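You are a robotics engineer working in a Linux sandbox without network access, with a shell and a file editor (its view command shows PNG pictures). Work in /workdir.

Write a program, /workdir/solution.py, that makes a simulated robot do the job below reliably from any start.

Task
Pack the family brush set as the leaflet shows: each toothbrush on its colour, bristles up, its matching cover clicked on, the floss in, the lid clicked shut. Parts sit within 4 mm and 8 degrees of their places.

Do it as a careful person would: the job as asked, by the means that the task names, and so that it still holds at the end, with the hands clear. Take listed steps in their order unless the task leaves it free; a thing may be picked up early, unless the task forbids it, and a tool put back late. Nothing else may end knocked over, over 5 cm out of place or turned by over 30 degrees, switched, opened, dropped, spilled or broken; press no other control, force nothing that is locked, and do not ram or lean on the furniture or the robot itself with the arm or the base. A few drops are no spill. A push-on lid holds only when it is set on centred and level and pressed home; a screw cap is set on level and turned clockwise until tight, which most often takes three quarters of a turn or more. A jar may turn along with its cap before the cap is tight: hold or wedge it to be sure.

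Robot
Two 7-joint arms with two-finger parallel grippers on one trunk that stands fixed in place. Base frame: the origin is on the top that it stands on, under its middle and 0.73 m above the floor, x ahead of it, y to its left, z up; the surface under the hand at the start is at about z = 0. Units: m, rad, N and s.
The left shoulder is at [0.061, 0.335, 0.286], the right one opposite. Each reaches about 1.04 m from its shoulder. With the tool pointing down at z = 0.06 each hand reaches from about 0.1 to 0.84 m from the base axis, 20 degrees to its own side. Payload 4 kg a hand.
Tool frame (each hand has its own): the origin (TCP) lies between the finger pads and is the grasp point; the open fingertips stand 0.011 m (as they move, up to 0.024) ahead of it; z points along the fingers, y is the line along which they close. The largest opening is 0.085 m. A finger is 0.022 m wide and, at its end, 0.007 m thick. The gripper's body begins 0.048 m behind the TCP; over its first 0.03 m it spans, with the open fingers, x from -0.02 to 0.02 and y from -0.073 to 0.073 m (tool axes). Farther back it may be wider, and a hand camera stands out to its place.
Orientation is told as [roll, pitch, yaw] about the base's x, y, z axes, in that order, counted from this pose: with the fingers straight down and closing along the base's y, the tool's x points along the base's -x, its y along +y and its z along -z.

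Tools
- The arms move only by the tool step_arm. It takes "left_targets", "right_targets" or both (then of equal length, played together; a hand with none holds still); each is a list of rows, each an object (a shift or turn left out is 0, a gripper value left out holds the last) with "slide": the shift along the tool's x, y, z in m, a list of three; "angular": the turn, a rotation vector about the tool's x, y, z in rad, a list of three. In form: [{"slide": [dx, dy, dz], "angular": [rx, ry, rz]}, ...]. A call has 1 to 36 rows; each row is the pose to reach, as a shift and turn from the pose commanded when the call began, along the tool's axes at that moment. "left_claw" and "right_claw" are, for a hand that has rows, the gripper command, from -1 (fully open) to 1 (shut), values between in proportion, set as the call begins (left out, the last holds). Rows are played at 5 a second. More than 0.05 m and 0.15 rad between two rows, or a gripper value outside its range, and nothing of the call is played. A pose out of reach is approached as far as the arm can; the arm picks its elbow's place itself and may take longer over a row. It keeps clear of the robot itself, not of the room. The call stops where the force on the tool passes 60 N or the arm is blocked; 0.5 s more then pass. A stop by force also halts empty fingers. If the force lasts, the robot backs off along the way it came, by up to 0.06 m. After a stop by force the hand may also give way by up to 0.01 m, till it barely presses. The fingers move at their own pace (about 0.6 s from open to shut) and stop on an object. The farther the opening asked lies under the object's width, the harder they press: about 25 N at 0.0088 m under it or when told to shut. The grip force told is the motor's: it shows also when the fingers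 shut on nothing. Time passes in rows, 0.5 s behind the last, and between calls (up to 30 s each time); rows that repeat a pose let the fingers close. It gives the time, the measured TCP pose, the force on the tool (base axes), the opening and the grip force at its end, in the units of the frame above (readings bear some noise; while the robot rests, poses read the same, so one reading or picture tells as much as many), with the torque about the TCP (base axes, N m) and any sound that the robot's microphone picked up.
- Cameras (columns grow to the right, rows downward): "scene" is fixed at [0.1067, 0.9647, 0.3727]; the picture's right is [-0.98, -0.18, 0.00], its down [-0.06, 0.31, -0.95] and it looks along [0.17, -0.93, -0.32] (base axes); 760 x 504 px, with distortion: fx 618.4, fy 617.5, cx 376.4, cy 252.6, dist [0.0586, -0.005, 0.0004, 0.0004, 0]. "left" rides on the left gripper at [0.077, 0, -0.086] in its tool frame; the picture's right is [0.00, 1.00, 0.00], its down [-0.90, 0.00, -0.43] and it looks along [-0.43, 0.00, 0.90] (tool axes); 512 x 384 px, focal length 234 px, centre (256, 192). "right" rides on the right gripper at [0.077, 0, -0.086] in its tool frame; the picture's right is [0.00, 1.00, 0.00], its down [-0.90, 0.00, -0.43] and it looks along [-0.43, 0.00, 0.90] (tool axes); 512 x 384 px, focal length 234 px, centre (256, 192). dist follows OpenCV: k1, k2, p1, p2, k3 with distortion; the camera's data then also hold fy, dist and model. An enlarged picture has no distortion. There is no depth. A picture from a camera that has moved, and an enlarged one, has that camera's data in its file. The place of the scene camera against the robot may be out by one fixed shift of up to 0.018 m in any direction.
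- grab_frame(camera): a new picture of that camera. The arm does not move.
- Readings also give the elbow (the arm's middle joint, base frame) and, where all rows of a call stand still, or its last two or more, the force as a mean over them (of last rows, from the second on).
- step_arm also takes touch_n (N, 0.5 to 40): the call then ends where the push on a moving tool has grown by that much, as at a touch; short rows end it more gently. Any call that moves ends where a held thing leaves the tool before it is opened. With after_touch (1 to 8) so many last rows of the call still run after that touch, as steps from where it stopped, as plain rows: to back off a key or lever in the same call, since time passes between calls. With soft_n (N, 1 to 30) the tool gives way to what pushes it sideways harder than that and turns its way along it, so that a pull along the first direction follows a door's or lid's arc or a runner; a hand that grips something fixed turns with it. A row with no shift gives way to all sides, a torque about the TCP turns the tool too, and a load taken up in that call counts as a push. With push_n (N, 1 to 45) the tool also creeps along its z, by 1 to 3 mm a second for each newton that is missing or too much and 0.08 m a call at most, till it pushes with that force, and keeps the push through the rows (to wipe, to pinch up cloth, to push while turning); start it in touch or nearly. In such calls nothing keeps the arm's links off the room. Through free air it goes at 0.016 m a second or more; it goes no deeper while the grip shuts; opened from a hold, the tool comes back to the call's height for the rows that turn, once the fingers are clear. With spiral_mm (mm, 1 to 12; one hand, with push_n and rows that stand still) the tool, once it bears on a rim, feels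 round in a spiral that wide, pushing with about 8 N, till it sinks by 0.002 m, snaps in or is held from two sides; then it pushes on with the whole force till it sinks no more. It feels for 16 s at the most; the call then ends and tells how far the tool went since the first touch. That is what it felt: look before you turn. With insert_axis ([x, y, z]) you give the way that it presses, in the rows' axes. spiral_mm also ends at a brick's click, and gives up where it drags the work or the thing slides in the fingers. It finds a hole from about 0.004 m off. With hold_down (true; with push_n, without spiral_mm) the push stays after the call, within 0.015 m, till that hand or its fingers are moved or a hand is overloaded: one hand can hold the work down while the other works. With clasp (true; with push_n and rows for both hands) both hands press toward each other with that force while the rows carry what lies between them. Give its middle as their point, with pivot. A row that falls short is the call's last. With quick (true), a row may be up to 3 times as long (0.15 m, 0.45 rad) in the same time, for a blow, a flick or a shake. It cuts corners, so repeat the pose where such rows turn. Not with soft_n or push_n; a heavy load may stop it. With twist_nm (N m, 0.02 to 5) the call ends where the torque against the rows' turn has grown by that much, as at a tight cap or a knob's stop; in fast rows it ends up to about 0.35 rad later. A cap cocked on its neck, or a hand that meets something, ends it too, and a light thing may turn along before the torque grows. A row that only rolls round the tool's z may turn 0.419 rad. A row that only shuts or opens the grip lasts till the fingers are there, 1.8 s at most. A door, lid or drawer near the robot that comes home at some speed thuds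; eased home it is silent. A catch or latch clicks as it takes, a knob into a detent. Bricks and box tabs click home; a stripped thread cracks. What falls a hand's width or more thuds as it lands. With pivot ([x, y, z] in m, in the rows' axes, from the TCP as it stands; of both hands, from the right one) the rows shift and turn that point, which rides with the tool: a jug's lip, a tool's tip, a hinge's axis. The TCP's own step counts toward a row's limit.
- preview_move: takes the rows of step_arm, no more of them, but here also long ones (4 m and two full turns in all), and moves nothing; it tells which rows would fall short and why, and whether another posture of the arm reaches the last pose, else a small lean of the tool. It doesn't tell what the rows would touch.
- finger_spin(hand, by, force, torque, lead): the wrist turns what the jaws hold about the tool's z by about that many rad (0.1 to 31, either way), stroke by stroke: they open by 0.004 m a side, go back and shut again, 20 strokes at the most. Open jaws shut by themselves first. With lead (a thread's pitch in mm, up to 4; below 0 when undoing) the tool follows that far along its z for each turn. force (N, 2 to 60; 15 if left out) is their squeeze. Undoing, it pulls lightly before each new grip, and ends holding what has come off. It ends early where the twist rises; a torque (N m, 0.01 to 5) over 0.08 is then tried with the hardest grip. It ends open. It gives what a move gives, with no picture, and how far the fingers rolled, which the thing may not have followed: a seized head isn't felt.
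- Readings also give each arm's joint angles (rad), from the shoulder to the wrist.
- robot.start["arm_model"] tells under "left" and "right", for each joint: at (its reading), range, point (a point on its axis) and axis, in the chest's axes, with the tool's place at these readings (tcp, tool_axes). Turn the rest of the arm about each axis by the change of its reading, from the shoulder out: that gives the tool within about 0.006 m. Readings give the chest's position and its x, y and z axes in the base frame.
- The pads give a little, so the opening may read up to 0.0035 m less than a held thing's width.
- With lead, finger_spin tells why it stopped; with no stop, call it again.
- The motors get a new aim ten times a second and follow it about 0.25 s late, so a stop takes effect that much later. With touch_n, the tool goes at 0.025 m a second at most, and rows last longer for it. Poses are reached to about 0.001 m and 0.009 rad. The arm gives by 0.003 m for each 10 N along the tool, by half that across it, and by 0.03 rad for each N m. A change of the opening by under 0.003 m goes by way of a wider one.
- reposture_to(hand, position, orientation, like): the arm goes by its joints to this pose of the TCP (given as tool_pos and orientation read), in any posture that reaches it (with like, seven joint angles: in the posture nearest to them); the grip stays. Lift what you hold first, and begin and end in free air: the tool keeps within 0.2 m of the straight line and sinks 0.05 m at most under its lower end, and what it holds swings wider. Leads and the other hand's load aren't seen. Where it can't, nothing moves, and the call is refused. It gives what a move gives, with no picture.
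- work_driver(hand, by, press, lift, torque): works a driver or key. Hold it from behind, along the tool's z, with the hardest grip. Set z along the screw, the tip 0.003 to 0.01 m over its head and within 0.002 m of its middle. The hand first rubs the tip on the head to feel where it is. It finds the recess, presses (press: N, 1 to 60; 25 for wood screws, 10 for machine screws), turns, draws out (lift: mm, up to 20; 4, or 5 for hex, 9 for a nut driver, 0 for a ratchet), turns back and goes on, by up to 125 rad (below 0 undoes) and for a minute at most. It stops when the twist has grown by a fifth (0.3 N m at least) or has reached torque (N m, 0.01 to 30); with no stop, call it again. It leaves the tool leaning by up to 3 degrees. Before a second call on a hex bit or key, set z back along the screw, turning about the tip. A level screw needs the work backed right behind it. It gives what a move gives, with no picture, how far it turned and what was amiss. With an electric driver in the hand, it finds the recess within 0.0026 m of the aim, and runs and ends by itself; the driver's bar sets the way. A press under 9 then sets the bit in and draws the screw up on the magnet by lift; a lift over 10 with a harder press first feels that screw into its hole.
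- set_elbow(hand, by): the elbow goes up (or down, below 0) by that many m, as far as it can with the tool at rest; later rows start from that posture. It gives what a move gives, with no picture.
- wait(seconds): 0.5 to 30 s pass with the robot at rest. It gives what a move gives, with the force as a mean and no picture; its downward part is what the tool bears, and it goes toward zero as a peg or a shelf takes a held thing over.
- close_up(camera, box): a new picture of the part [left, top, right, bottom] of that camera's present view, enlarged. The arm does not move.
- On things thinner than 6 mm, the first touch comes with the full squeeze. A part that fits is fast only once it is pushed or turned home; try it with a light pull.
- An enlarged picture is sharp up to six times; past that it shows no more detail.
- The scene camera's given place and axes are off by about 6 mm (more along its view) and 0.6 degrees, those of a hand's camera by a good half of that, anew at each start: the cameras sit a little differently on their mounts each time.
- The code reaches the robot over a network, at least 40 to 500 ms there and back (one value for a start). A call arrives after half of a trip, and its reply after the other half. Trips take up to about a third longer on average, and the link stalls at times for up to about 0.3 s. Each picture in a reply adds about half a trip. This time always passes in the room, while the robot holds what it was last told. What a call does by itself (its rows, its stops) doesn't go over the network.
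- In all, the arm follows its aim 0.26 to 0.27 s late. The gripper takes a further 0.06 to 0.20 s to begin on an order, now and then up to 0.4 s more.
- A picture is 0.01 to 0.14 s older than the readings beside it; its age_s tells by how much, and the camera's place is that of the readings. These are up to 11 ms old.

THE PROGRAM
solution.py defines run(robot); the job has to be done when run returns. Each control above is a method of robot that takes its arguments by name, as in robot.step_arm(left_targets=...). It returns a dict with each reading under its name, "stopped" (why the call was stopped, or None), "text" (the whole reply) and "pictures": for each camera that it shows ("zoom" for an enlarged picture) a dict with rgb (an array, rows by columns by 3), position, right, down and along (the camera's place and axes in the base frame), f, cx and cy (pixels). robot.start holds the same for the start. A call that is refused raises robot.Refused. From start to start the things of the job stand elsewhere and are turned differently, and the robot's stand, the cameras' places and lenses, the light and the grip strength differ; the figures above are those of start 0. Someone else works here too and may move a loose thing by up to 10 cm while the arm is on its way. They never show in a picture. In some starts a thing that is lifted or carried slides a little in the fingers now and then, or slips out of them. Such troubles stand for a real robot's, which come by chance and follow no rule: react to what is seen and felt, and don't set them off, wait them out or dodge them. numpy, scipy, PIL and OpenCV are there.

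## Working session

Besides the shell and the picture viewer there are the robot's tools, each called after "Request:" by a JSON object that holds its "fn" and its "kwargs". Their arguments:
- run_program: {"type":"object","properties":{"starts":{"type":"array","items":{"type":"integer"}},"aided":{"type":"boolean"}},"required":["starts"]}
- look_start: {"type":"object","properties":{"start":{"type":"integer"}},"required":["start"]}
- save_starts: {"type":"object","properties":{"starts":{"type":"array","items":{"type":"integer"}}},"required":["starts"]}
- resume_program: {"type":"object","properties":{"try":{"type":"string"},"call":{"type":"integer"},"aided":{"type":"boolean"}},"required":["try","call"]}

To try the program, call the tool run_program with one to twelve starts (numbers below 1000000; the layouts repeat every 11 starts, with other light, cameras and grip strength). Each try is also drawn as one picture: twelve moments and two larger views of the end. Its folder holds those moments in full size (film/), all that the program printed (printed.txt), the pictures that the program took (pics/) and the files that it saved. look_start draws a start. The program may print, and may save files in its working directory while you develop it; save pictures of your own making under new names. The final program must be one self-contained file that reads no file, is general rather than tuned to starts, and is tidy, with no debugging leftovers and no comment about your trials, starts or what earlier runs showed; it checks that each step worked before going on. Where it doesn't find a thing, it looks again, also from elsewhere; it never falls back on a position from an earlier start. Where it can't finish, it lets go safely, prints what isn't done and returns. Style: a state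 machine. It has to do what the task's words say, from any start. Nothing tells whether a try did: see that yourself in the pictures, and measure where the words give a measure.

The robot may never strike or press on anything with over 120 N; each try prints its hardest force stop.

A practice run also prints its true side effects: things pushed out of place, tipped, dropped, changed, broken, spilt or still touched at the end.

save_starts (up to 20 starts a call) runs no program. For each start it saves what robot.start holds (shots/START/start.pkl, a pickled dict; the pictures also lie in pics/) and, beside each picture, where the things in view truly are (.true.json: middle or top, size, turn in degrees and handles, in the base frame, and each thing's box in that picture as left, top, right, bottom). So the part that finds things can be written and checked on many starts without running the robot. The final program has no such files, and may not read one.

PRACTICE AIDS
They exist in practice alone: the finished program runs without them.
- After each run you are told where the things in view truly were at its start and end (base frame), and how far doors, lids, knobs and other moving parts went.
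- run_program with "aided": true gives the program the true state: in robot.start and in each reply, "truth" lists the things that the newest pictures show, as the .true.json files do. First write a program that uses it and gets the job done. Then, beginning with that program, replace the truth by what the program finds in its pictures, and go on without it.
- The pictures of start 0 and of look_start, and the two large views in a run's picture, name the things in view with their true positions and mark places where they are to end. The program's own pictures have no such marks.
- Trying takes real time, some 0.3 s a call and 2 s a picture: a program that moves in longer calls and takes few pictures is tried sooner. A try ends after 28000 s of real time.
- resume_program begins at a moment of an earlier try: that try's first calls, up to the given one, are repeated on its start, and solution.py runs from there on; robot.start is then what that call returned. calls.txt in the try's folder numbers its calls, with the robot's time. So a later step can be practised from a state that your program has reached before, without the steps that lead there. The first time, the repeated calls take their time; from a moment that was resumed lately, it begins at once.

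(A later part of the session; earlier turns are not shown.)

```bash
cd /workdir && cat src/30_motion.py src/35_parts.py
```

```text
# ------------------------------------------------------------------------------------------------ room and arms

WIDE_OPEN = 0.085
CAMERA_ON_TOOL = shift(0.077, 0, -0.086) @ turn(-0.4444 * Y) @ turn(np.pi / 2 * Z)
TOOL_LENGTH, UPPER_ARM, FOREARM = 0.3095, 0.4208, 0.3143
NEAR_REACH, FAR_REACH = 0.257, 0.718
GIVE_ALONG, GIVE_ACROSS = 0.3 * MM, 0.15 * MM


def fingertip(opening):
    """How far the fingertips stand ahead of the tool's origin."""
    return 0.024 - 0.93 * (0.057 - np.sqrt(0.057 ** 2 - (opening / 2 - 0.005) ** 2))


@functools.lru_cache(maxsize=None)
def hand_points(narrow, wide):
    """Points on the fingers and on the rest of a hand whose opening moves between two widths."""
    fingers, body = [], []
    for opening in (narrow, wide):
        inner, tip = opening / 2, fingertip(opening)
        for back, thickness in ((0, 7.2), (9, 13), (22, 15)):
            height = (tip - back * MM,) * 2
            fingers.append(lattice((-0.0113, 0.0113), (inner, inner + thickness * MM), height, 0.003))
        body.append(lattice((-0.018, 0.018), (inner, inner + 0.026), (tip - 0.04,) * 2, 0.013))
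    body.append(lattice((-0.02, 0.02), (0, 0.063 + 0.12 * wide), (-0.078, -0.048), 0.02))
    body.append(lattice((0.066, 0.098), (0, 0.012), (-0.111, -0.081), 0.016))
    body.append(lattice((0.04, 0.08), (0, 0.045), (-0.18, -0.145), 0.025))
    around = np.linspace(0, np.pi, 7)
    for back in np.arange(0.085, 0.37, 0.03):
        radius = 0.04 if back < 0.13 else 0.048 if back < 0.25 else 0.065
        body.append(np.c_[radius * np.cos(around), radius * np.sin(around), np.full(len(around), -back)])
    return tuple(np.concatenate(side + [points * (1, -1, 1) for points in side]) for side in (fingers, body))


class Relief:
    """The height of everything on the table, as a map with one cell a millimetre."""
    ORIGIN, SIZE = np.array([-0.2, -0.9]), (1100, 1800)

    def __init__(self, solids, leaflet):
        self.height = np.zeros(self.SIZE, np.float32)
        for solid in sorted(solids, key=lambda points: points[:, 2].max()):
            cells = np.round((solid[:, 1::-1] - self.ORIGIN[::-1]) / MM).astype(np.int32)
            cv2.fillConvexPoly(self.height, cv2.convexHull(cells), float(solid[:, 2].max()))
        self.height = np.maximum(self.height, leaflet)
        self.padded = cv2.dilate(self.height, np.ones((13, 13), np.uint8)) + 0.004

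    def cells(self, points):
        cells = np.clip(np.round((points[..., :2] - self.ORIGIN) / MM).astype(int), 0, np.subtract(self.SIZE, 1))
        return cells[..., 0], cells[..., 1]

    def clearance(self, points, padded=False):
        return float((points[:, 2] - (self.padded if padded else self.height)[self.cells(points)]).min())

    def fits(self, tool, narrow, wide=None, spare=0.001):
        fingers, body = hand_points(round(narrow, 3), round(wide or narrow, 3))
        return self.clearance(apply(tool, fingers)) >= spare and self.clearance(apply(tool, body), True) >= 0

    def passes(self, tool, opening, load=None):
        """Whether the hand, with the points of its load, has room to travel through this pose."""
        points = np.concatenate(hand_points(round(opening, 3), round(opening, 3)) + (() if load is None else (load,)))
        return self.clearance(apply(tool, points), True) >= 0.002


class Arm:
    """One arm. Every move is reckoned from the measured pose and checked on arrival."""

    def __init__(self, link, name):
        self.link, self.name = link, name
        start, model = link.reply, link.reply["arm_model"][name]
        self.shoulder = np.array(model["point"][1]) @ np.array(start["chest axes"]) + start["chest position"]
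        self.sense = np.sign(model["axis"][0][2])
        shot = start["pictures"][name]
        self.focal, self.frame = shot["f"], np.array(shot["rgb"].shape[1::-1], float)
        self.mount, self.bias, self.gains, self.case = np.eye(4), np.eye(4), np.ones(3), None

    def reading(self, name):
        return self.link.reply[f"{self.name}_{name}"]

    @property
    def told_pose(self):
        angles = Rotation.from_euler("xyz", self.reading("orientation"))
        return placed(turn(angles.as_rotvec()) @ DOWN, self.reading("tool_pos"))

    @property
    def pose(self):
        return self.told_pose @ self.bias

    @property
    def opening(self):
        return self.reading("grip_width")

    @property
    def force(self):
        return np.array(self.reading("wrist_force"))

    @property
    def askew(self):
        """Whether the elbow has wandered far from its upright plane."""
        return abs(self.reading("joint angles")[2]) > 0.7

    def wrist(self, tool):
        return tool[:3, 3] - TOOL_LENGTH * tool[:3, 2] - self.shoulder

    def bearing(self, tool):
        wrist = self.wrist(tool)
        return np.arctan2(wrist[1], wrist[0])

    def twist(self, tool):
        """The last joint's angle for this pose, counted from the middle of its range."""
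        return wrap(lean_and_yaw(tool)[1] - self.bearing(tool) - np.pi)

    def posture(self, tool):
        """Rough joint angles for this pose, with the elbow up."""
        wrist, bearing = self.wrist(tool), self.bearing(tool)
        elbow = np.arccos(np.clip((wrist @ wrist - UPPER_ARM ** 2 - FOREARM ** 2) / (2 * UPPER_ARM * FOREARM), -1, 1))
        shoulder = (np.arctan2(np.hypot(*wrist[:2]), wrist[2])
                    - np.arctan2(FOREARM * np.sin(elbow), UPPER_ARM + FOREARM * np.cos(elbow)))
        slope = shoulder + elbow
        forearm = np.array([np.sin(slope) * np.cos(bearing), np.sin(slope) * np.sin(bearing), np.cos(slope)])
        bend = np.arccos(np.clip(forearm @ tool[:3, 2], -1, 1))
        return [self.sense * bearing, shoulder, 0.0, elbow, 0.0, bend, self.sense * self.twist(tool)]

    def strain(self, tool):
        """Zero for an easy pose, more near the arm's limits, infinite beyond them."""
        reach = np.linalg.norm(self.wrist(tool))
        if not NEAR_REACH <= reach <= FAR_REACH:
            return np.inf
        joints = self.posture(tool)
        margins = np.array([(reach - NEAR_REACH) / 0.04, (FAR_REACH - reach) / 0.03,
                            (1.95 - joints[5]) / 0.2, (2.9 - abs(joints[6])) / 0.4])
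        return np.inf if margins.min() < 0 else float(np.maximum(1 - margins, 0).sum())

    def way(self, stations, stride=0.04, swivel=0.13):
        """Rows from the present pose through the stations, turning the way that the wrist allows."""
        here, rows = self.pose, []
        joint = self.sense * self.reading("joint angles")[6]
        twist = joint + wrap(self.twist(here) - joint)
        for station in stations:
            if np.allclose(station, here) and station is not stations[-1]:
                continue
            (lean, yaw), (next_lean, next_yaw) = lean_and_yaw(here), lean_and_yaw(station)
            spin = self.twist(station) - twist + wrap(self.bearing(station) - self.bearing(here))
            if gap(here, station)[1] < 0.1:
                spin = wrap(next_yaw - yaw)
            distance = np.linalg.norm(station[:3, 3] - here[:3, 3])
            count = int(np.ceil(max(distance / stride, np.hypot(spin, np.linalg.norm(next_lean - lean)) / swivel, 1)))
            for share in np.arange(1, count + 1) / count:
                row = placed(turn(lean + share * (next_lean - lean)) @ turn((yaw + share * spin) * Z) @ DOWN,
                             here[:3, 3] + share * (station[:3, 3] - here[:3, 3]))
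                wrist = self.wrist(row)
                lack = np.sqrt(max(NEAR_REACH ** 2 - wrist[2] ** 2, 0)) - np.hypot(*wrist[:2])
                if lack > 0 and share < 1 and distance > 0.08:
                    row[:2, 3] += lack * unit(wrist[:2])
                rows.append(row)
            twist += spin - wrap(self.bearing(station) - self.bearing(here))
            here = station
        return rows

    def targets(self, rows):
        """The rows as seen from the present pose, with turns that count on past half a circle."""
        back, angular, targets = inverse(self.pose), np.zeros(3), []
        for row in rows:
            short = rotation_vector(back @ row)
            angular = min(short, short - 2 * np.pi * unit(short), key=lambda vector: np.linalg.norm(vector - angular))
            targets.append({"slide": (back @ row)[:3, 3].tolist(), "angular": angular.tolist()})
        return {f"{self.name}_targets": targets}

    def reaches(self, rows):
        keep = np.unique(np.linspace(0, len(rows) - 1, min(len(rows), 36)).round().astype(int))
        try:
            return "fall short" not in self.link.ask("preview_move", **self.targets([rows[i] for i in keep]))["text"]
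        except Setback:
            return False

    def play(self, rows, opening=None, **options):
        """Plays the rows; returns why they were stopped, or None."""
        if opening is not None:
            options[f"{self.name}_claw"] = float(np.clip(1 - 2 * opening / WIDE_OPEN, -1, 1))
        while rows:
            start = self.pose
            count = min([36] + [number for number, row in enumerate(rows) if gap(start, row)[1] > 2.9])
            part, rows = rows[:count], rows[count:]
            if stopped := self.link.call("step_arm", **self.targets(part), **options)["stopped"]:
                return stopped
            distance, angle = gap(self.pose, part[-1])
            if distance > 0.004 + 0.02 * gap(start, part[-1])[0] or angle > 0.04:
                raise Setback(f"the {self.name} arm fell short by {distance / MM:.0f} mm and {angle:.2f} rad")
            if rows:
                rows = self.way(rows[:1]) + rows[1:]
        return None

    def follow(self, rows, opening=None):
        if stopped := self.play(rows, opening):
            raise Setback(stopped)

    def move(self, *stations, opening=None, stride=0.02):
        self.follow(self.way(stations, stride), opening)

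    def feel(self, tool, force, stride):
        """Moves until the pose is reached or the tool meets something; tells whether it met something."""
        stopped = self.play(self.way([tool], stride, 0.03), touch_n=force)
        if stopped and "left the tool" in stopped:
            raise Setback(stopped)
        return bool(stopped)

    def set_fingers(self, opening):
        self.play([self.pose], opening)

    def steer(self, tool):
        """Takes out what is left of a small error, which friction in the joints leaves after a move."""
        for _ in range(3):
            if np.linalg.norm(self.pose[:2, 3] - tool[:2, 3]) > 0.4 * MM:
                self.follow([tool] * 2)

    def press(self, force, lowest, clicks):
        """Presses down in short steps and gives way sideways; ends at the force, the height or a click beyond that count."""
        for _ in range(25):
            push = self.force
            if push[2] >= force or self.pose[2, 3] <= lowest or self.link.clicks > clicks:
                break
            aside = GIVE_ACROSS * (push[:2] - np.clip(push[:2], -1, 1))
            self.follow([shift(*aside, -1.2 * MM) @ self.pose] * 2)

    def ease(self):
        """Takes the push off what the tool is pressing on."""
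        self.follow([shift(*self.force * (GIVE_ACROSS, GIVE_ACROSS, GIVE_ALONG)) @ self.pose] * 2)

    def picture(self, scenery=(), subject=None):
        """A picture of the whole view, or an enlarged one of the subject's points."""
        if subject is None:
            shot = self.link.call("grab_frame", camera=self.name)["pictures"][self.name]
        else:
            points = apply(inverse(self.pose @ CAMERA_ON_TOOL @ self.mount), subject)
            pixels = np.clip(self.frame / 2 + self.focal * points[:, :2] / np.maximum(points[:, 2:], 0.01), 0, self.frame)
            size = self.frame * np.clip((np.ptp(pixels, axis=0) / self.frame).max(), 0.2, 1)
            corner = np.clip((pixels.min(0) + pixels.max(0) - size) / 2, 0, self.frame - size)
            shot = self.link.call("close_up", camera=self.name, box=[int(edge) for edge in (*corner, *corner + size)]
                                  )["pictures"]["zoom"]
        picture = Picture(shot, self, scenery)
        # The camera's place tells the tool's pose more exactly than the tool's own readings do.
        self.bias = inverse(self.told_pose) @ picture.tool
        return picture


class Link:
    """The robot, with its newest readings and the number of clicks heard so far."""

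    def __init__(self, robot):
        self.robot, self.reply, self.clicks = robot, dict(robot.start), 0

    def ask(self, control, **arguments):
        try:
            reply = getattr(self.robot, control)(**arguments)
        except self.robot.Refused as refusal:
            raise Setback(f"{control} was refused: {refusal}") from None
        self.clicks += any(sound in str(reply.get("heard")) for sound in ("snap", "click"))
        return reply

    def call(self, control, **arguments):
        self.reply.update(self.ask(control, **arguments))
        return self.reply


# ------------------------------------------------------------------------------------------ parts and their grips

@dataclass(frozen=True, eq=False)
class Grip:
    """The tool's pose in a part's frame, the part's width between the pads, and how much the grip is disliked."""
    tool: np.ndarray
    width: float
    cost: float


def packing_grips(sides, places, depths, pitches):
    """Grips from above; a side is the tool's yaw, the width and a cost. Earlier places and depths are preferred."""
    return [Grip(tool_pose((place * MM, 0, (11 * abs(np.sin(pitch)) - depth) * MM), yaw, pitch)
                 @ shift(z=-fingertip(width * MM)), width * MM, cost + 0.2 * first + 0.3 * second + 2 * abs(pitch))
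            for yaw, width, cost in sides for first, place in enumerate(places) for second, depth in enumerate(depths)
            for pitch in {sign * pitch for pitch in pitches for sign in (-1, 1)}]


def turning_grips(sides, box):
    """Grips from all round, with which a part can be turned over or taken from a tight spot."""
    grips = []
    for (yaw, width, _), pitch in itertools.product(sides, np.radians(np.arange(-180, 180, 15))):
        tool = tool_pose((0, 0, 0), yaw, pitch)
        pad = apply(inverse(tool), box * (1 - 0.3 * np.abs(tool[:3, 2])))[:, 2].min() / MM
        for (depth, cost), aside in itertools.product(((4, 0.5), (1.5, 0.7), (-1, 1.2), (-3.5, 2.0)), (0, 6, -6)):
            if depth - pad > 2.5:
                grips.append(Grip(tool @ shift(aside * MM, 0, depth * MM - fingertip(width * MM)), width * MM,
                                  cost + 0.15 * abs(aside)))
    return grips


def across(width, cost=0.0):
    return [(0.0, width, 0.0), (np.pi, width, cost)]


def lengthwise(length, cost=0.0):
    return [(np.pi / 2, length, cost), (-np.pi / 2, length, cost)]


@dataclass(frozen=True, eq=False)
class Kind:
    """What parts of one kind have in common."""
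    solids: list
    blob: tuple         # length and width of the patch of tint that it shows, and where along it that patch's middle is
    height: float       # of that patch, while the part lies about
    grips: list
    turning: list
    entry: float        # how far above its seat it may first touch something
    force: float        # with which it is seated
    clicks: bool
    symmetric: bool
    spread: np.ndarray  # how it may lie

    def points(self):
        box = self.solids[0]
        return lattice(*zip(box.min(0), box.max(0)), 0.008)


COVER_BOX, FLOSS_BOX = (corners(*(around(0, side) for side in size)) for size in ((36, 19, 13.5), (48, 28, 18)))
BRUSH = Kind([corners((-90, 91), around(0, 12.6), around(0, 11))], (0.153, 0.013, 0.014), 0.024,
             packing_grips(across(12, 0.6), (5, 16, -5, 27, 38), (8, 6, 4, 2.5), (0, 0.15, 0.3, 0.45, 0.6, 0.75)), [],
             entry=0.013, force=4, clicks=False, symmetric=False, spread=FREE)
COVER = Kind([COVER_BOX], (0.038, 0.021, 0), 0.017,
             packing_grips(across(19), (0, 4, -4), (0.5, -1.5), (0, 0.1, 0.2, 0.3)),
             turning_grips(across(19) + lengthwise(36), COVER_BOX), entry=0.011, force=16, clicks=True, symmetric=True, spread=FREE)
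FLOSS = Kind([FLOSS_BOX], (0.05, 0.03, 0), 0.019,
             packing_grips(across(28) + lengthwise(48, 0.3), (0,), (2, -0.5), (0, 0.15, 0.3)),
             turning_grips(across(28) + lengthwise(48), FLOSS_BOX), entry=0.008, force=6, clicks=False, symmetric=False, spread=FREE)
LID = Kind([corners(around(0, 209), around(0, 175), (-36, -7)), corners(around(0, 70), around(0, 16), around(0, 14))],
           (0.071, 0.019, 0), 0.046, packing_grips(across(16), (0,), (5,), (0, 0.1, 0.2, 0.3)), [],
           entry=0.02, force=30, clicks=True, symmetric=True, spread=NEARLY_LEVEL)
COVER_ON_BRUSH = shift(HEAD_MIDDLE * MM, 0, 1.6 * MM)
COVERED_BRUSH = replace(BRUSH, solids=[*BRUSH.solids, apply(COVER_ON_BRUSH, COVER_BOX)], blob=(0.185, 0.02, -0.002))


@dataclass(eq=False)
class Part:
    name: str
    kind: Kind
    tint: str
    shape: list
    seat: np.ndarray            # in the case's frame
    brush: "Part" = None        # the brush that a cover belongs on
    pose: np.ndarray = None     # where it was last seen, if it is believed to be there still
    hint: np.ndarray = None     # where to look for it first otherwise
    missing: bool = False
    clicked: bool = False
    packed: bool = False
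    attempts: int = 0

    @property
    def outline(self):
        return np.concatenate([piece.points for piece in self.shape])

    def lose(self, hint):
        self.pose, self.hint, self.packed = None, hint, False

    def put_on(self, cover):
        """From now on, this brush and its cover are one part."""
        self.name, self.kind = f"covered {self.name}", COVERED_BRUSH
        self.shape = self.shape[:len(HANDLE) - 1] + [piece.at(COVER_ON_BRUSH) for piece in cover.shape]

    def ways_round(self, pose):
        return [pose, pose @ HALF_TURN] if self.kind.symmetric else [pose]

    def guesses(self, middle, yaw):
        """Ways in which it may lie, given the middle and the direction of its patch of tint."""
        lying = [shift(*middle) @ turn(way * Z) @ shift(-self.kind.blob[2])
                 for way in ((yaw,) if self.kind.symmetric else (yaw, yaw + np.pi))]
        leans = [np.zeros(3)] if self.kind is LID else [roll * X for roll in np.radians((0, 35, -35, 90, -90, 180))]
        if self.kind.turning:
            leans += [pitch * Y for pitch in np.radians((30, -30, 90, -90))]
        return [pose @ turn(lean) for pose in lying for lean in leans]


def packing_list(colours):
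    """The parts in the leaflet's order."""
    def seat(x, y, z, yaw=np.pi / 2):
        return shift(x * MM, y * MM, z * MM) @ turn(yaw * Z)

    brushes = [Part(f"{colour} brush", BRUSH, colour, brush_shape(colour), seat(lane, -0.2, 25.5))
               for lane, colour in zip(LANES, colours)]
    covers = [Part(f"{brush.tint} cover", COVER, brush.tint, cover_shape(brush.tint), brush.seat @ COVER_ON_BRUSH, brush)
              for brush in brushes]
    return [*brushes, *covers, Part("floss", FLOSS, "white", floss_shape(), seat(-61.7, 0, 22.5, -np.pi / 2)),
            Part("lid", LID, "maroon", lid_shape(), seat(0, 0, 48.8))]
```

```bash
cd /workdir && cat src/38_cell.py src/39_plan.py
```

```text
# ---------------------------------------------------------------------------------- the work cell: going and looking

SAFE_HEIGHT = 0.32
POSTS = ((96, 150), (56, 600))      # widths and heights; higher up, the arms keep clear of the robot by themselves
OPEN_MIDDLE = np.array([0.36, 0.0, 0.0])
GOOD_FIT = 0.72
SEAT_DISTANCE, SEAT_ANGLE = 0.0032, np.radians(6)
SWEEPS = ([(0.33, y, np.pi) for y in (0.45, 0.15, -0.15, -0.45)],
          [(0.24, y, np.copysign(2.2, y)) for y in (-0.5, -0.2, 0.0, 0.25, 0.55)])
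PART_VIEWS = ((0.045, 0.0), (-0.035, 0.065), (-0.035, -0.065))
CASE_VIEWS = ((-0.1, 0.0), (-0.04, 0.08), (-0.04, -0.08))


class Cell:
    """What is known of the table, and the two arms, of which one is out at a time."""

    def __init__(self, robot):
        self.link = Link(robot)
        self.arms = [Arm(self.link, "left"), Arm(self.link, "right")]
        self.arm = None
        self.case_shape, self.parts, self.leaflet = [], [], None

    def relief(self, without=None):
        solids = [oval(around(0, width), around(0, width), height) + (*foot[:2], 0) for width, height in POSTS
                  for foot in (np.zeros(3), *(arm.shoulder for arm in self.arms))]
        if self.leaflet is None:
            return Relief(solids, np.float32(LEAFLET_HEIGHT))
        fixed = FIXTURES + [piece.points for piece in self.case_shape]
        solids += [apply(self.arm.case, points) for points in fixed]
        solids += [apply(part.pose, points) for part in self.parts if part.pose is not None and part is not without
                   for points in part.kind.solids]
        return Relief(solids, self.leaflet)

    def scenery(self, without=None):
        pieces = [] if without is self else [piece.at(self.arm.case) for piece in CASE_FLOOR + self.case_shape]
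        return pieces + [piece.at(part.pose) for part in self.parts if part.pose is not None and part is not without
                         for piece in part.shape]

    def parking_pose(self, arm):
        spot = (0.2, np.copysign(0.635, arm.shoulder[1]), SAFE_HEIGHT)
        return tool_pose(spot, np.pi + arm.bearing(tool_pose(spot, 0)))

    def unwind(self, arm):
        """Parks the arm by way of its joints, which also gives it back its usual posture."""
        with contextlib.suppress(Setback):
            arm.move(raised(arm.pose, max(SAFE_HEIGHT - arm.pose[2, 3], 0)))
        goal = self.parking_pose(arm)
        self.link.call("reposture_to", hand=arm.name, position=goal[:3, 3].tolist(),
                       orientation=[0.0, 0.0, float(heading(goal @ DOWN))], like=list(map(float, arm.posture(goal))))

    def park(self, arm):
        try:
            self.travel(arm, self.parking_pose(arm), WIDE_OPEN)
        except Setback:
            self.unwind(arm)

    def use(self, arm):
        for other in self.arms:
            if other is not arm and self.arm in (other, None):
                self.park(other)
        self.arm = arm

    def travel(self, arm, goal, opening=None, load=None):
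        """Goes to the goal by the lowest free way; the load is the held part's points in the tool's frame."""
        if arm.askew:
            self.link.call("set_elbow", hand=arm.name, by=0.2)
        if arm.askew and load is None:
            self.unwind(arm)
        relief, here = self.relief(), arm.pose
        widest = max(arm.opening, opening or 0)
        lowest = max(min(here[2, 3], goal[2, 3]), 0.085 if load is None else 0)
        for height in np.arange(lowest, 0.4, 0.015):
            start, end = (raised(pose, max(height - pose[2, 3], 0)) for pose in (here, goal))
            hub = (0.3, (here[1, 3] + goal[1, 3]) / 2, height)
            for middle in ([], [placed(here, hub), placed(goal, hub)]):
                rows = arm.way([start, *middle, end, goal], 0.04 if load is None else 0.025)
                between = [row for row in rows if not any(np.allclose(row[:2], pose[:2]) for pose in (here, goal))]
                if all(relief.passes(row, widest, load) for row in between) and arm.reaches(rows):
                    return arm.follow(rows, opening)
        raise Setback(f"the {arm.name} arm has no free way")

    def sweep(self, number):
        """Wide pictures of the whole table."""
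        pictures = []
        for x, y, yaw in SWEEPS[number % len(SWEEPS)]:
            self.use(self.arms[y <= 0])
            self.travel(self.arm, tool_pose((x, y, SAFE_HEIGHT), yaw, 0.15), WIDE_OPEN)
            pictures.append(self.arm.picture())
        return pictures

    def viewpoints(self, target, height, offsets, arms, yaws):
        """The arm and the poses, all turned alike, that put a camera above the target by these offsets."""
        relief = self.relief()
        for aside in (0.0, 0.05, 0.1):
            above, options = target + aside * unit(OPEN_MIDDLE - target * (1, 1, 0)), []
            for arm, yaw, pitch in itertools.product(arms, yaws, (0.17, 0.0, 0.35)):
                ahead = height * np.tan(pitch - 0.17)
                tools = [tool_pose(above + apply(turn(yaw * Z), (x + ahead, y, height)), yaw, pitch)
                         @ shift(*-CAMERA_ON_TOOL[:3, 3]) for x, y in offsets]
                cost = (max(map(arm.strain, tools)) + 0.2 * abs(arm.twist(tools[0]) - arm.twist(arm.pose))
                        + 2 * abs(pitch - 0.17) + 1.5 * (arm is not self.arm)
                        + 10 * max((target - above) @ tools[0][:3, 0], 0))
                if np.isfinite(cost):
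                    options.append((cost, arm, tools))
            for _, arm, tools in sorted(options, key=lambda option: option[0]):
                if all(relief.passes(raised(tool, -0.01), WIDE_OPEN) for tool in tools):
                    self.use(arm)
                    if arm.reaches(arm.way([raised(tools[0], 0.05), *tools])):
                        return arm, sorted(tools, key=lambda tool: gap(arm.pose, tool)[0])
        return None, []

    def views(self, target, height, offsets, subject=None, without=None, arms=None, yaws=None):
        """Takes a picture from each viewpoint in turn."""
        yaws = np.radians(np.arange(0, 360, 20)) if yaws is None else yaws
        arm, tools = self.viewpoints(target, height, offsets, arms or self.arms, yaws)
        for tool in tools:
            self.travel(arm, tool, WIDE_OPEN)
            yield arm.picture(self.scenery(without), subject)

    def calibrate(self, arm):
        """Finds how the arm's camera sits on its mount, and the case as that camera sees it."""
        patches = corners((-50, 85), (-105, 62), (FLOOR,))
        middle, subject = apply(arm.case, patches.mean(0)), apply(arm.case, patches)
        facing = np.pi + arm.bearing(tool_pose(middle, 0))
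        pictures = []
        for swivel, height, offsets in ((-1.9, 0.25, [(0, 0.11), (0, -0.11)]), (0, 0.19, [(0, 0)]),
                                        (1.9, 0.22, [(0, 0.1), (0, -0.1)])):
            yaws = facing + swivel + np.array([-0.3, 0, 0.3])
            pictures += self.views(middle, height, offsets, subject, self, [arm], yaws)
        for pitch in (-0.25, 0.6):
            tool = tool_pose(middle, facing + 1.2, pitch) @ inverse(CAMERA_ON_TOOL @ shift(0, 0.06, 0.24))
            if np.isfinite(arm.strain(tool)) and self.relief().passes(tool, WIDE_OPEN) and arm.reaches(arm.way([tool])):
                self.travel(arm, tool)
                pictures.append(arm.picture(self.scenery(self), subject))
        if len(pictures) < 3:
            raise Setback(f"the {arm.name} camera has too few views of the case")
        mount, case, share = calibrate(pictures, self.case_shape, arm.case)
        if share < 0.8:
            raise Setback(f"the {arm.name} camera's pictures of the case do not agree")
        arm.mount, arm.case = mount, case
        arm.gains = white_balance(pictures, case)

    def candidates(self, part, pictures):
        """Blobs in wide pictures that may be the part, the likeliest first."""
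        relief, board, found = Relief([], self.leaflet), BOARD[:, :2], []
        for picture in pictures:
            picture.allow_for(self.scenery(part))
            for blob in picture.blobs(part.tint, part.kind.height):
                spot = apply(inverse(self.arm.case), blob.middle)[:2]
                astray = np.linalg.norm(spot - np.clip(spot, board.min(0), board.max(0)))
                cost = (blob.misfit(*part.kind.blob[:2]) + 3 * astray
                        + np.linalg.norm(blob.middle[:2] - picture.camera[:2, 3]))
                if cost < 3 and astray < 0.19 and relief.clearance(blob.middle[None]) > -0.02:
                    found.append((cost, blob))
        return [blob for _, blob in sorted(found, key=lambda pair: pair[0])]

    def examine(self, part, spot, guesses=()):
        """The part's pose from three close views of the spot, or None if it is not there."""
        size = part.kind.blob[:2]
        reach = 0.6 * size[0] + 0.022
        subject = spot + oval(around(0, 2 * reach / MM), around(0, 2 * reach / MM), 0)
        pictures, blobs = [], []
        for picture in self.views(spot, 0.15 + 0.6 * size[0], PART_VIEWS, subject, part):
            near = [blob for blob in picture.blobs(part.tint, spot[2])
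                    if np.linalg.norm(blob.middle - spot) < reach and blob.misfit(*size) < 2.5]
            if not (near or guesses or pictures):
                return None
            pictures.append(picture)
            blobs += sorted(near, key=lambda blob: blob.misfit(*size))[:1]
        if not pictures:
            return None
        if blobs:
            yaw = np.angle(sum(np.exp(2j * blob.yaw) for blob in blobs)) / 2
            guesses = [*guesses, *part.guesses(np.mean([blob.middle for blob in blobs], 0), yaw)]
        found = best_fit(pictures, part.shape, guesses, part.kind.spread)
        return found.pose if found.share > GOOD_FIT else None

    def seat(self, part, arm):
        """Where the part belongs; for a cover, that goes by where its brush lies."""
        if part.brush and part.brush.pose is not None:
            height = (arm.case @ part.brush.seat)[2, 3]
            return levelled(placed(part.brush.pose, (*part.brush.pose[:2, 3], height))) @ COVER_ON_BRUSH
        return arm.case @ part.seat

    def note(self, part, pose):
        """Notes where the part has been seen, and whether that counts as packed."""
        misses = [gap(pose, seat) for seat in part.ways_round(self.seat(part, self.arm))]
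        seated = any(distance < SEAT_DISTANCE and angle < SEAT_ANGLE for distance, angle in misses)
        part.pose, part.packed = pose, seated and part.clicked == part.kind.clicks
        if part.packed and part.brush:
            part.brush.put_on(part)
            self.parts.remove(part)


# ---------------------------------------------------------------------------------------------------- planning

HOVER, RELEASE = 0.04, 0.004
MOST_LEAN = np.radians(70)
SLANTS = np.radians((0, 15, -15, 28, -28))


@dataclass
class Plan:
    """Which arm takes a part with which grip and opening, and in which pose it lets it go."""
    cost: float
    arm: Arm
    grip: Grip
    opening: float
    target: np.ndarray = None
    seats: bool = False


def cheapest_first(plans):
    return sorted((plan for plan in plans if plan and np.isfinite(plan.cost)), key=lambda plan: plan.cost)


class Planner:
    """Finds ways to bring a part to its seat: directly, or by setting it down in between to turn it or to change hands."""

    def __init__(self, cell, part):
        self.cell, self.part, self.relief = cell, part, cell.relief(part)

    def plans(self):
        pose = self.part.pose
        yield from self.direct(pose)
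        upright = self.rests([np.zeros(3)])
        yield from self.detours(pose, upright, self.direct)
        if self.part.kind.turning:
            on_edge = self.rests([np.pi / 2 * X, -np.pi / 2 * X])
            yield from self.detours(pose, on_edge, lambda rest: self.detours(rest, upright, self.direct))

    def grasps(self, pose, grips):
        plans = []
        for grip in grips:
            tool = pose @ grip.tool
            lean, way_in = np.arccos(np.clip(-tool[2, 2], -1, 1)), [tool @ shift(z=-back) for back in (0, HOVER / 2, HOVER)]
            for spare, cost in ((0.016, 0.0), (0.01, 0.3), (0.005, 1.0)) if lean < MOST_LEAN else ():
                if all(self.relief.fits(step, grip.width, grip.width + spare) for step in way_in):
                    plans += [Plan(grip.cost + cost + lean ** 2 + max(map(arm.strain, way_in[::2]))
                                   + 0.3 * (arm is not self.cell.arm), arm, grip, grip.width + spare)
                              for arm in self.cell.arms]
                    break
        return cheapest_first(plans)

    def ending(self, grasp, target, cost=0.0, seats=False):
        """The grasp as a plan that ends with the part in the target pose, if the hand has room there."""
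        tool = target @ grasp.grip.tool
        lean = np.arccos(np.clip(-tool[2, 2], -1, 1))
        for drop in (0.0,) if seats else (0.0, 0.003):
            if lean < MOST_LEAN and self.relief.fits(raised(tool, drop), grasp.grip.width, grasp.grip.width + RELEASE / 2):
                cost += grasp.cost + lean ** 2 + 200 * drop + grasp.arm.strain(tool)
                return replace(grasp, cost=cost, target=raised(target, drop), seats=seats)
        return None

    def direct(self, pose):
        yield from cheapest_first(self.ending(grasp, seat, seats=True) for grasp in self.grasps(pose, self.part.kind.grips)
                                  for seat in self.part.ways_round(self.cell.seat(self.part, grasp.arm)))

    def resting(self, pose):
        """The pose, moved up or down until the part stands on the board."""
        board = self.cell.arm.case[2, 3] + BOARD_TOP * MM
        return raised(pose, board - apply(pose, self.part.kind.solids[0])[:, 2].min())

    def rests(self, attitudes):
        """Poses on free spots of the board, those nearest to the open middle of the table first."""
        kind, case, rests = self.part.kind, self.cell.arm.case, []
        box = kind.solids[0]
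        footprint = lattice(*zip(box.min(0) - 0.015, box.max(0) + 0.015), 0.007)
        spots = apply(case, lattice((-0.065, 0.135), (-0.36, 0.36), (0, 0), 0.04))
        for spot in sorted(spots, key=lambda spot: np.linalg.norm((spot - OPEN_MIDDLE) * (2, 1, 0))):
            for yaw, attitude in itertools.product(np.radians(np.arange(0, 360, 30)), attitudes):
                pose = self.resting(shift(*spot) @ turn(yaw * Z) @ turn(attitude))
                heights = self.relief.height[self.relief.cells(apply(pose, footprint))]
                if np.abs(heights - case[2, 3] - BOARD_TOP * MM).max() < MM:
                    rests.append(pose)
            if len(rests) >= 72 * len(attitudes):
                break
        return rests

    def set_downs(self, grasps, rest):
        """Plans that leave the part at rest there; one that can be turned over may be let go aslant and settles."""
        for grasp, slant in itertools.product(grasps, SLANTS if self.part.kind.turning else (0.0,)):
            target = self.resting(rest @ turn(slant * grasp.grip.tool[:3, 1])) if slant else rest
            yield self.ending(grasp, target, 4 * slant ** 2 + 0.5 * abs(slant))

    def detours(self, pose, rests, onward):
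        """Plans that set the part down in one of the poses of rest from which there is a way onward."""
        grasps, options = self.grasps(pose, self.part.kind.grips + self.part.kind.turning), []
        for rest in rests:
            upward = [grasp for grasp in grasps if (rest @ grasp.grip.tool)[2, 2] < -np.cos(MOST_LEAN + SLANTS.max())]
            options += [(plan, rest) for plan in cheapest_first(self.set_downs(upward[:30], rest))[:1]]
        options.sort(key=lambda option: option[0].cost)
        for first in range(0, len(options), 8):
            rated = [(plan, next(onward(rest), None)) for plan, rest in options[first:first + 8]]
            yield from cheapest_first(replace(plan, cost=plan.cost + then.cost) for plan, then in rated if then)
```

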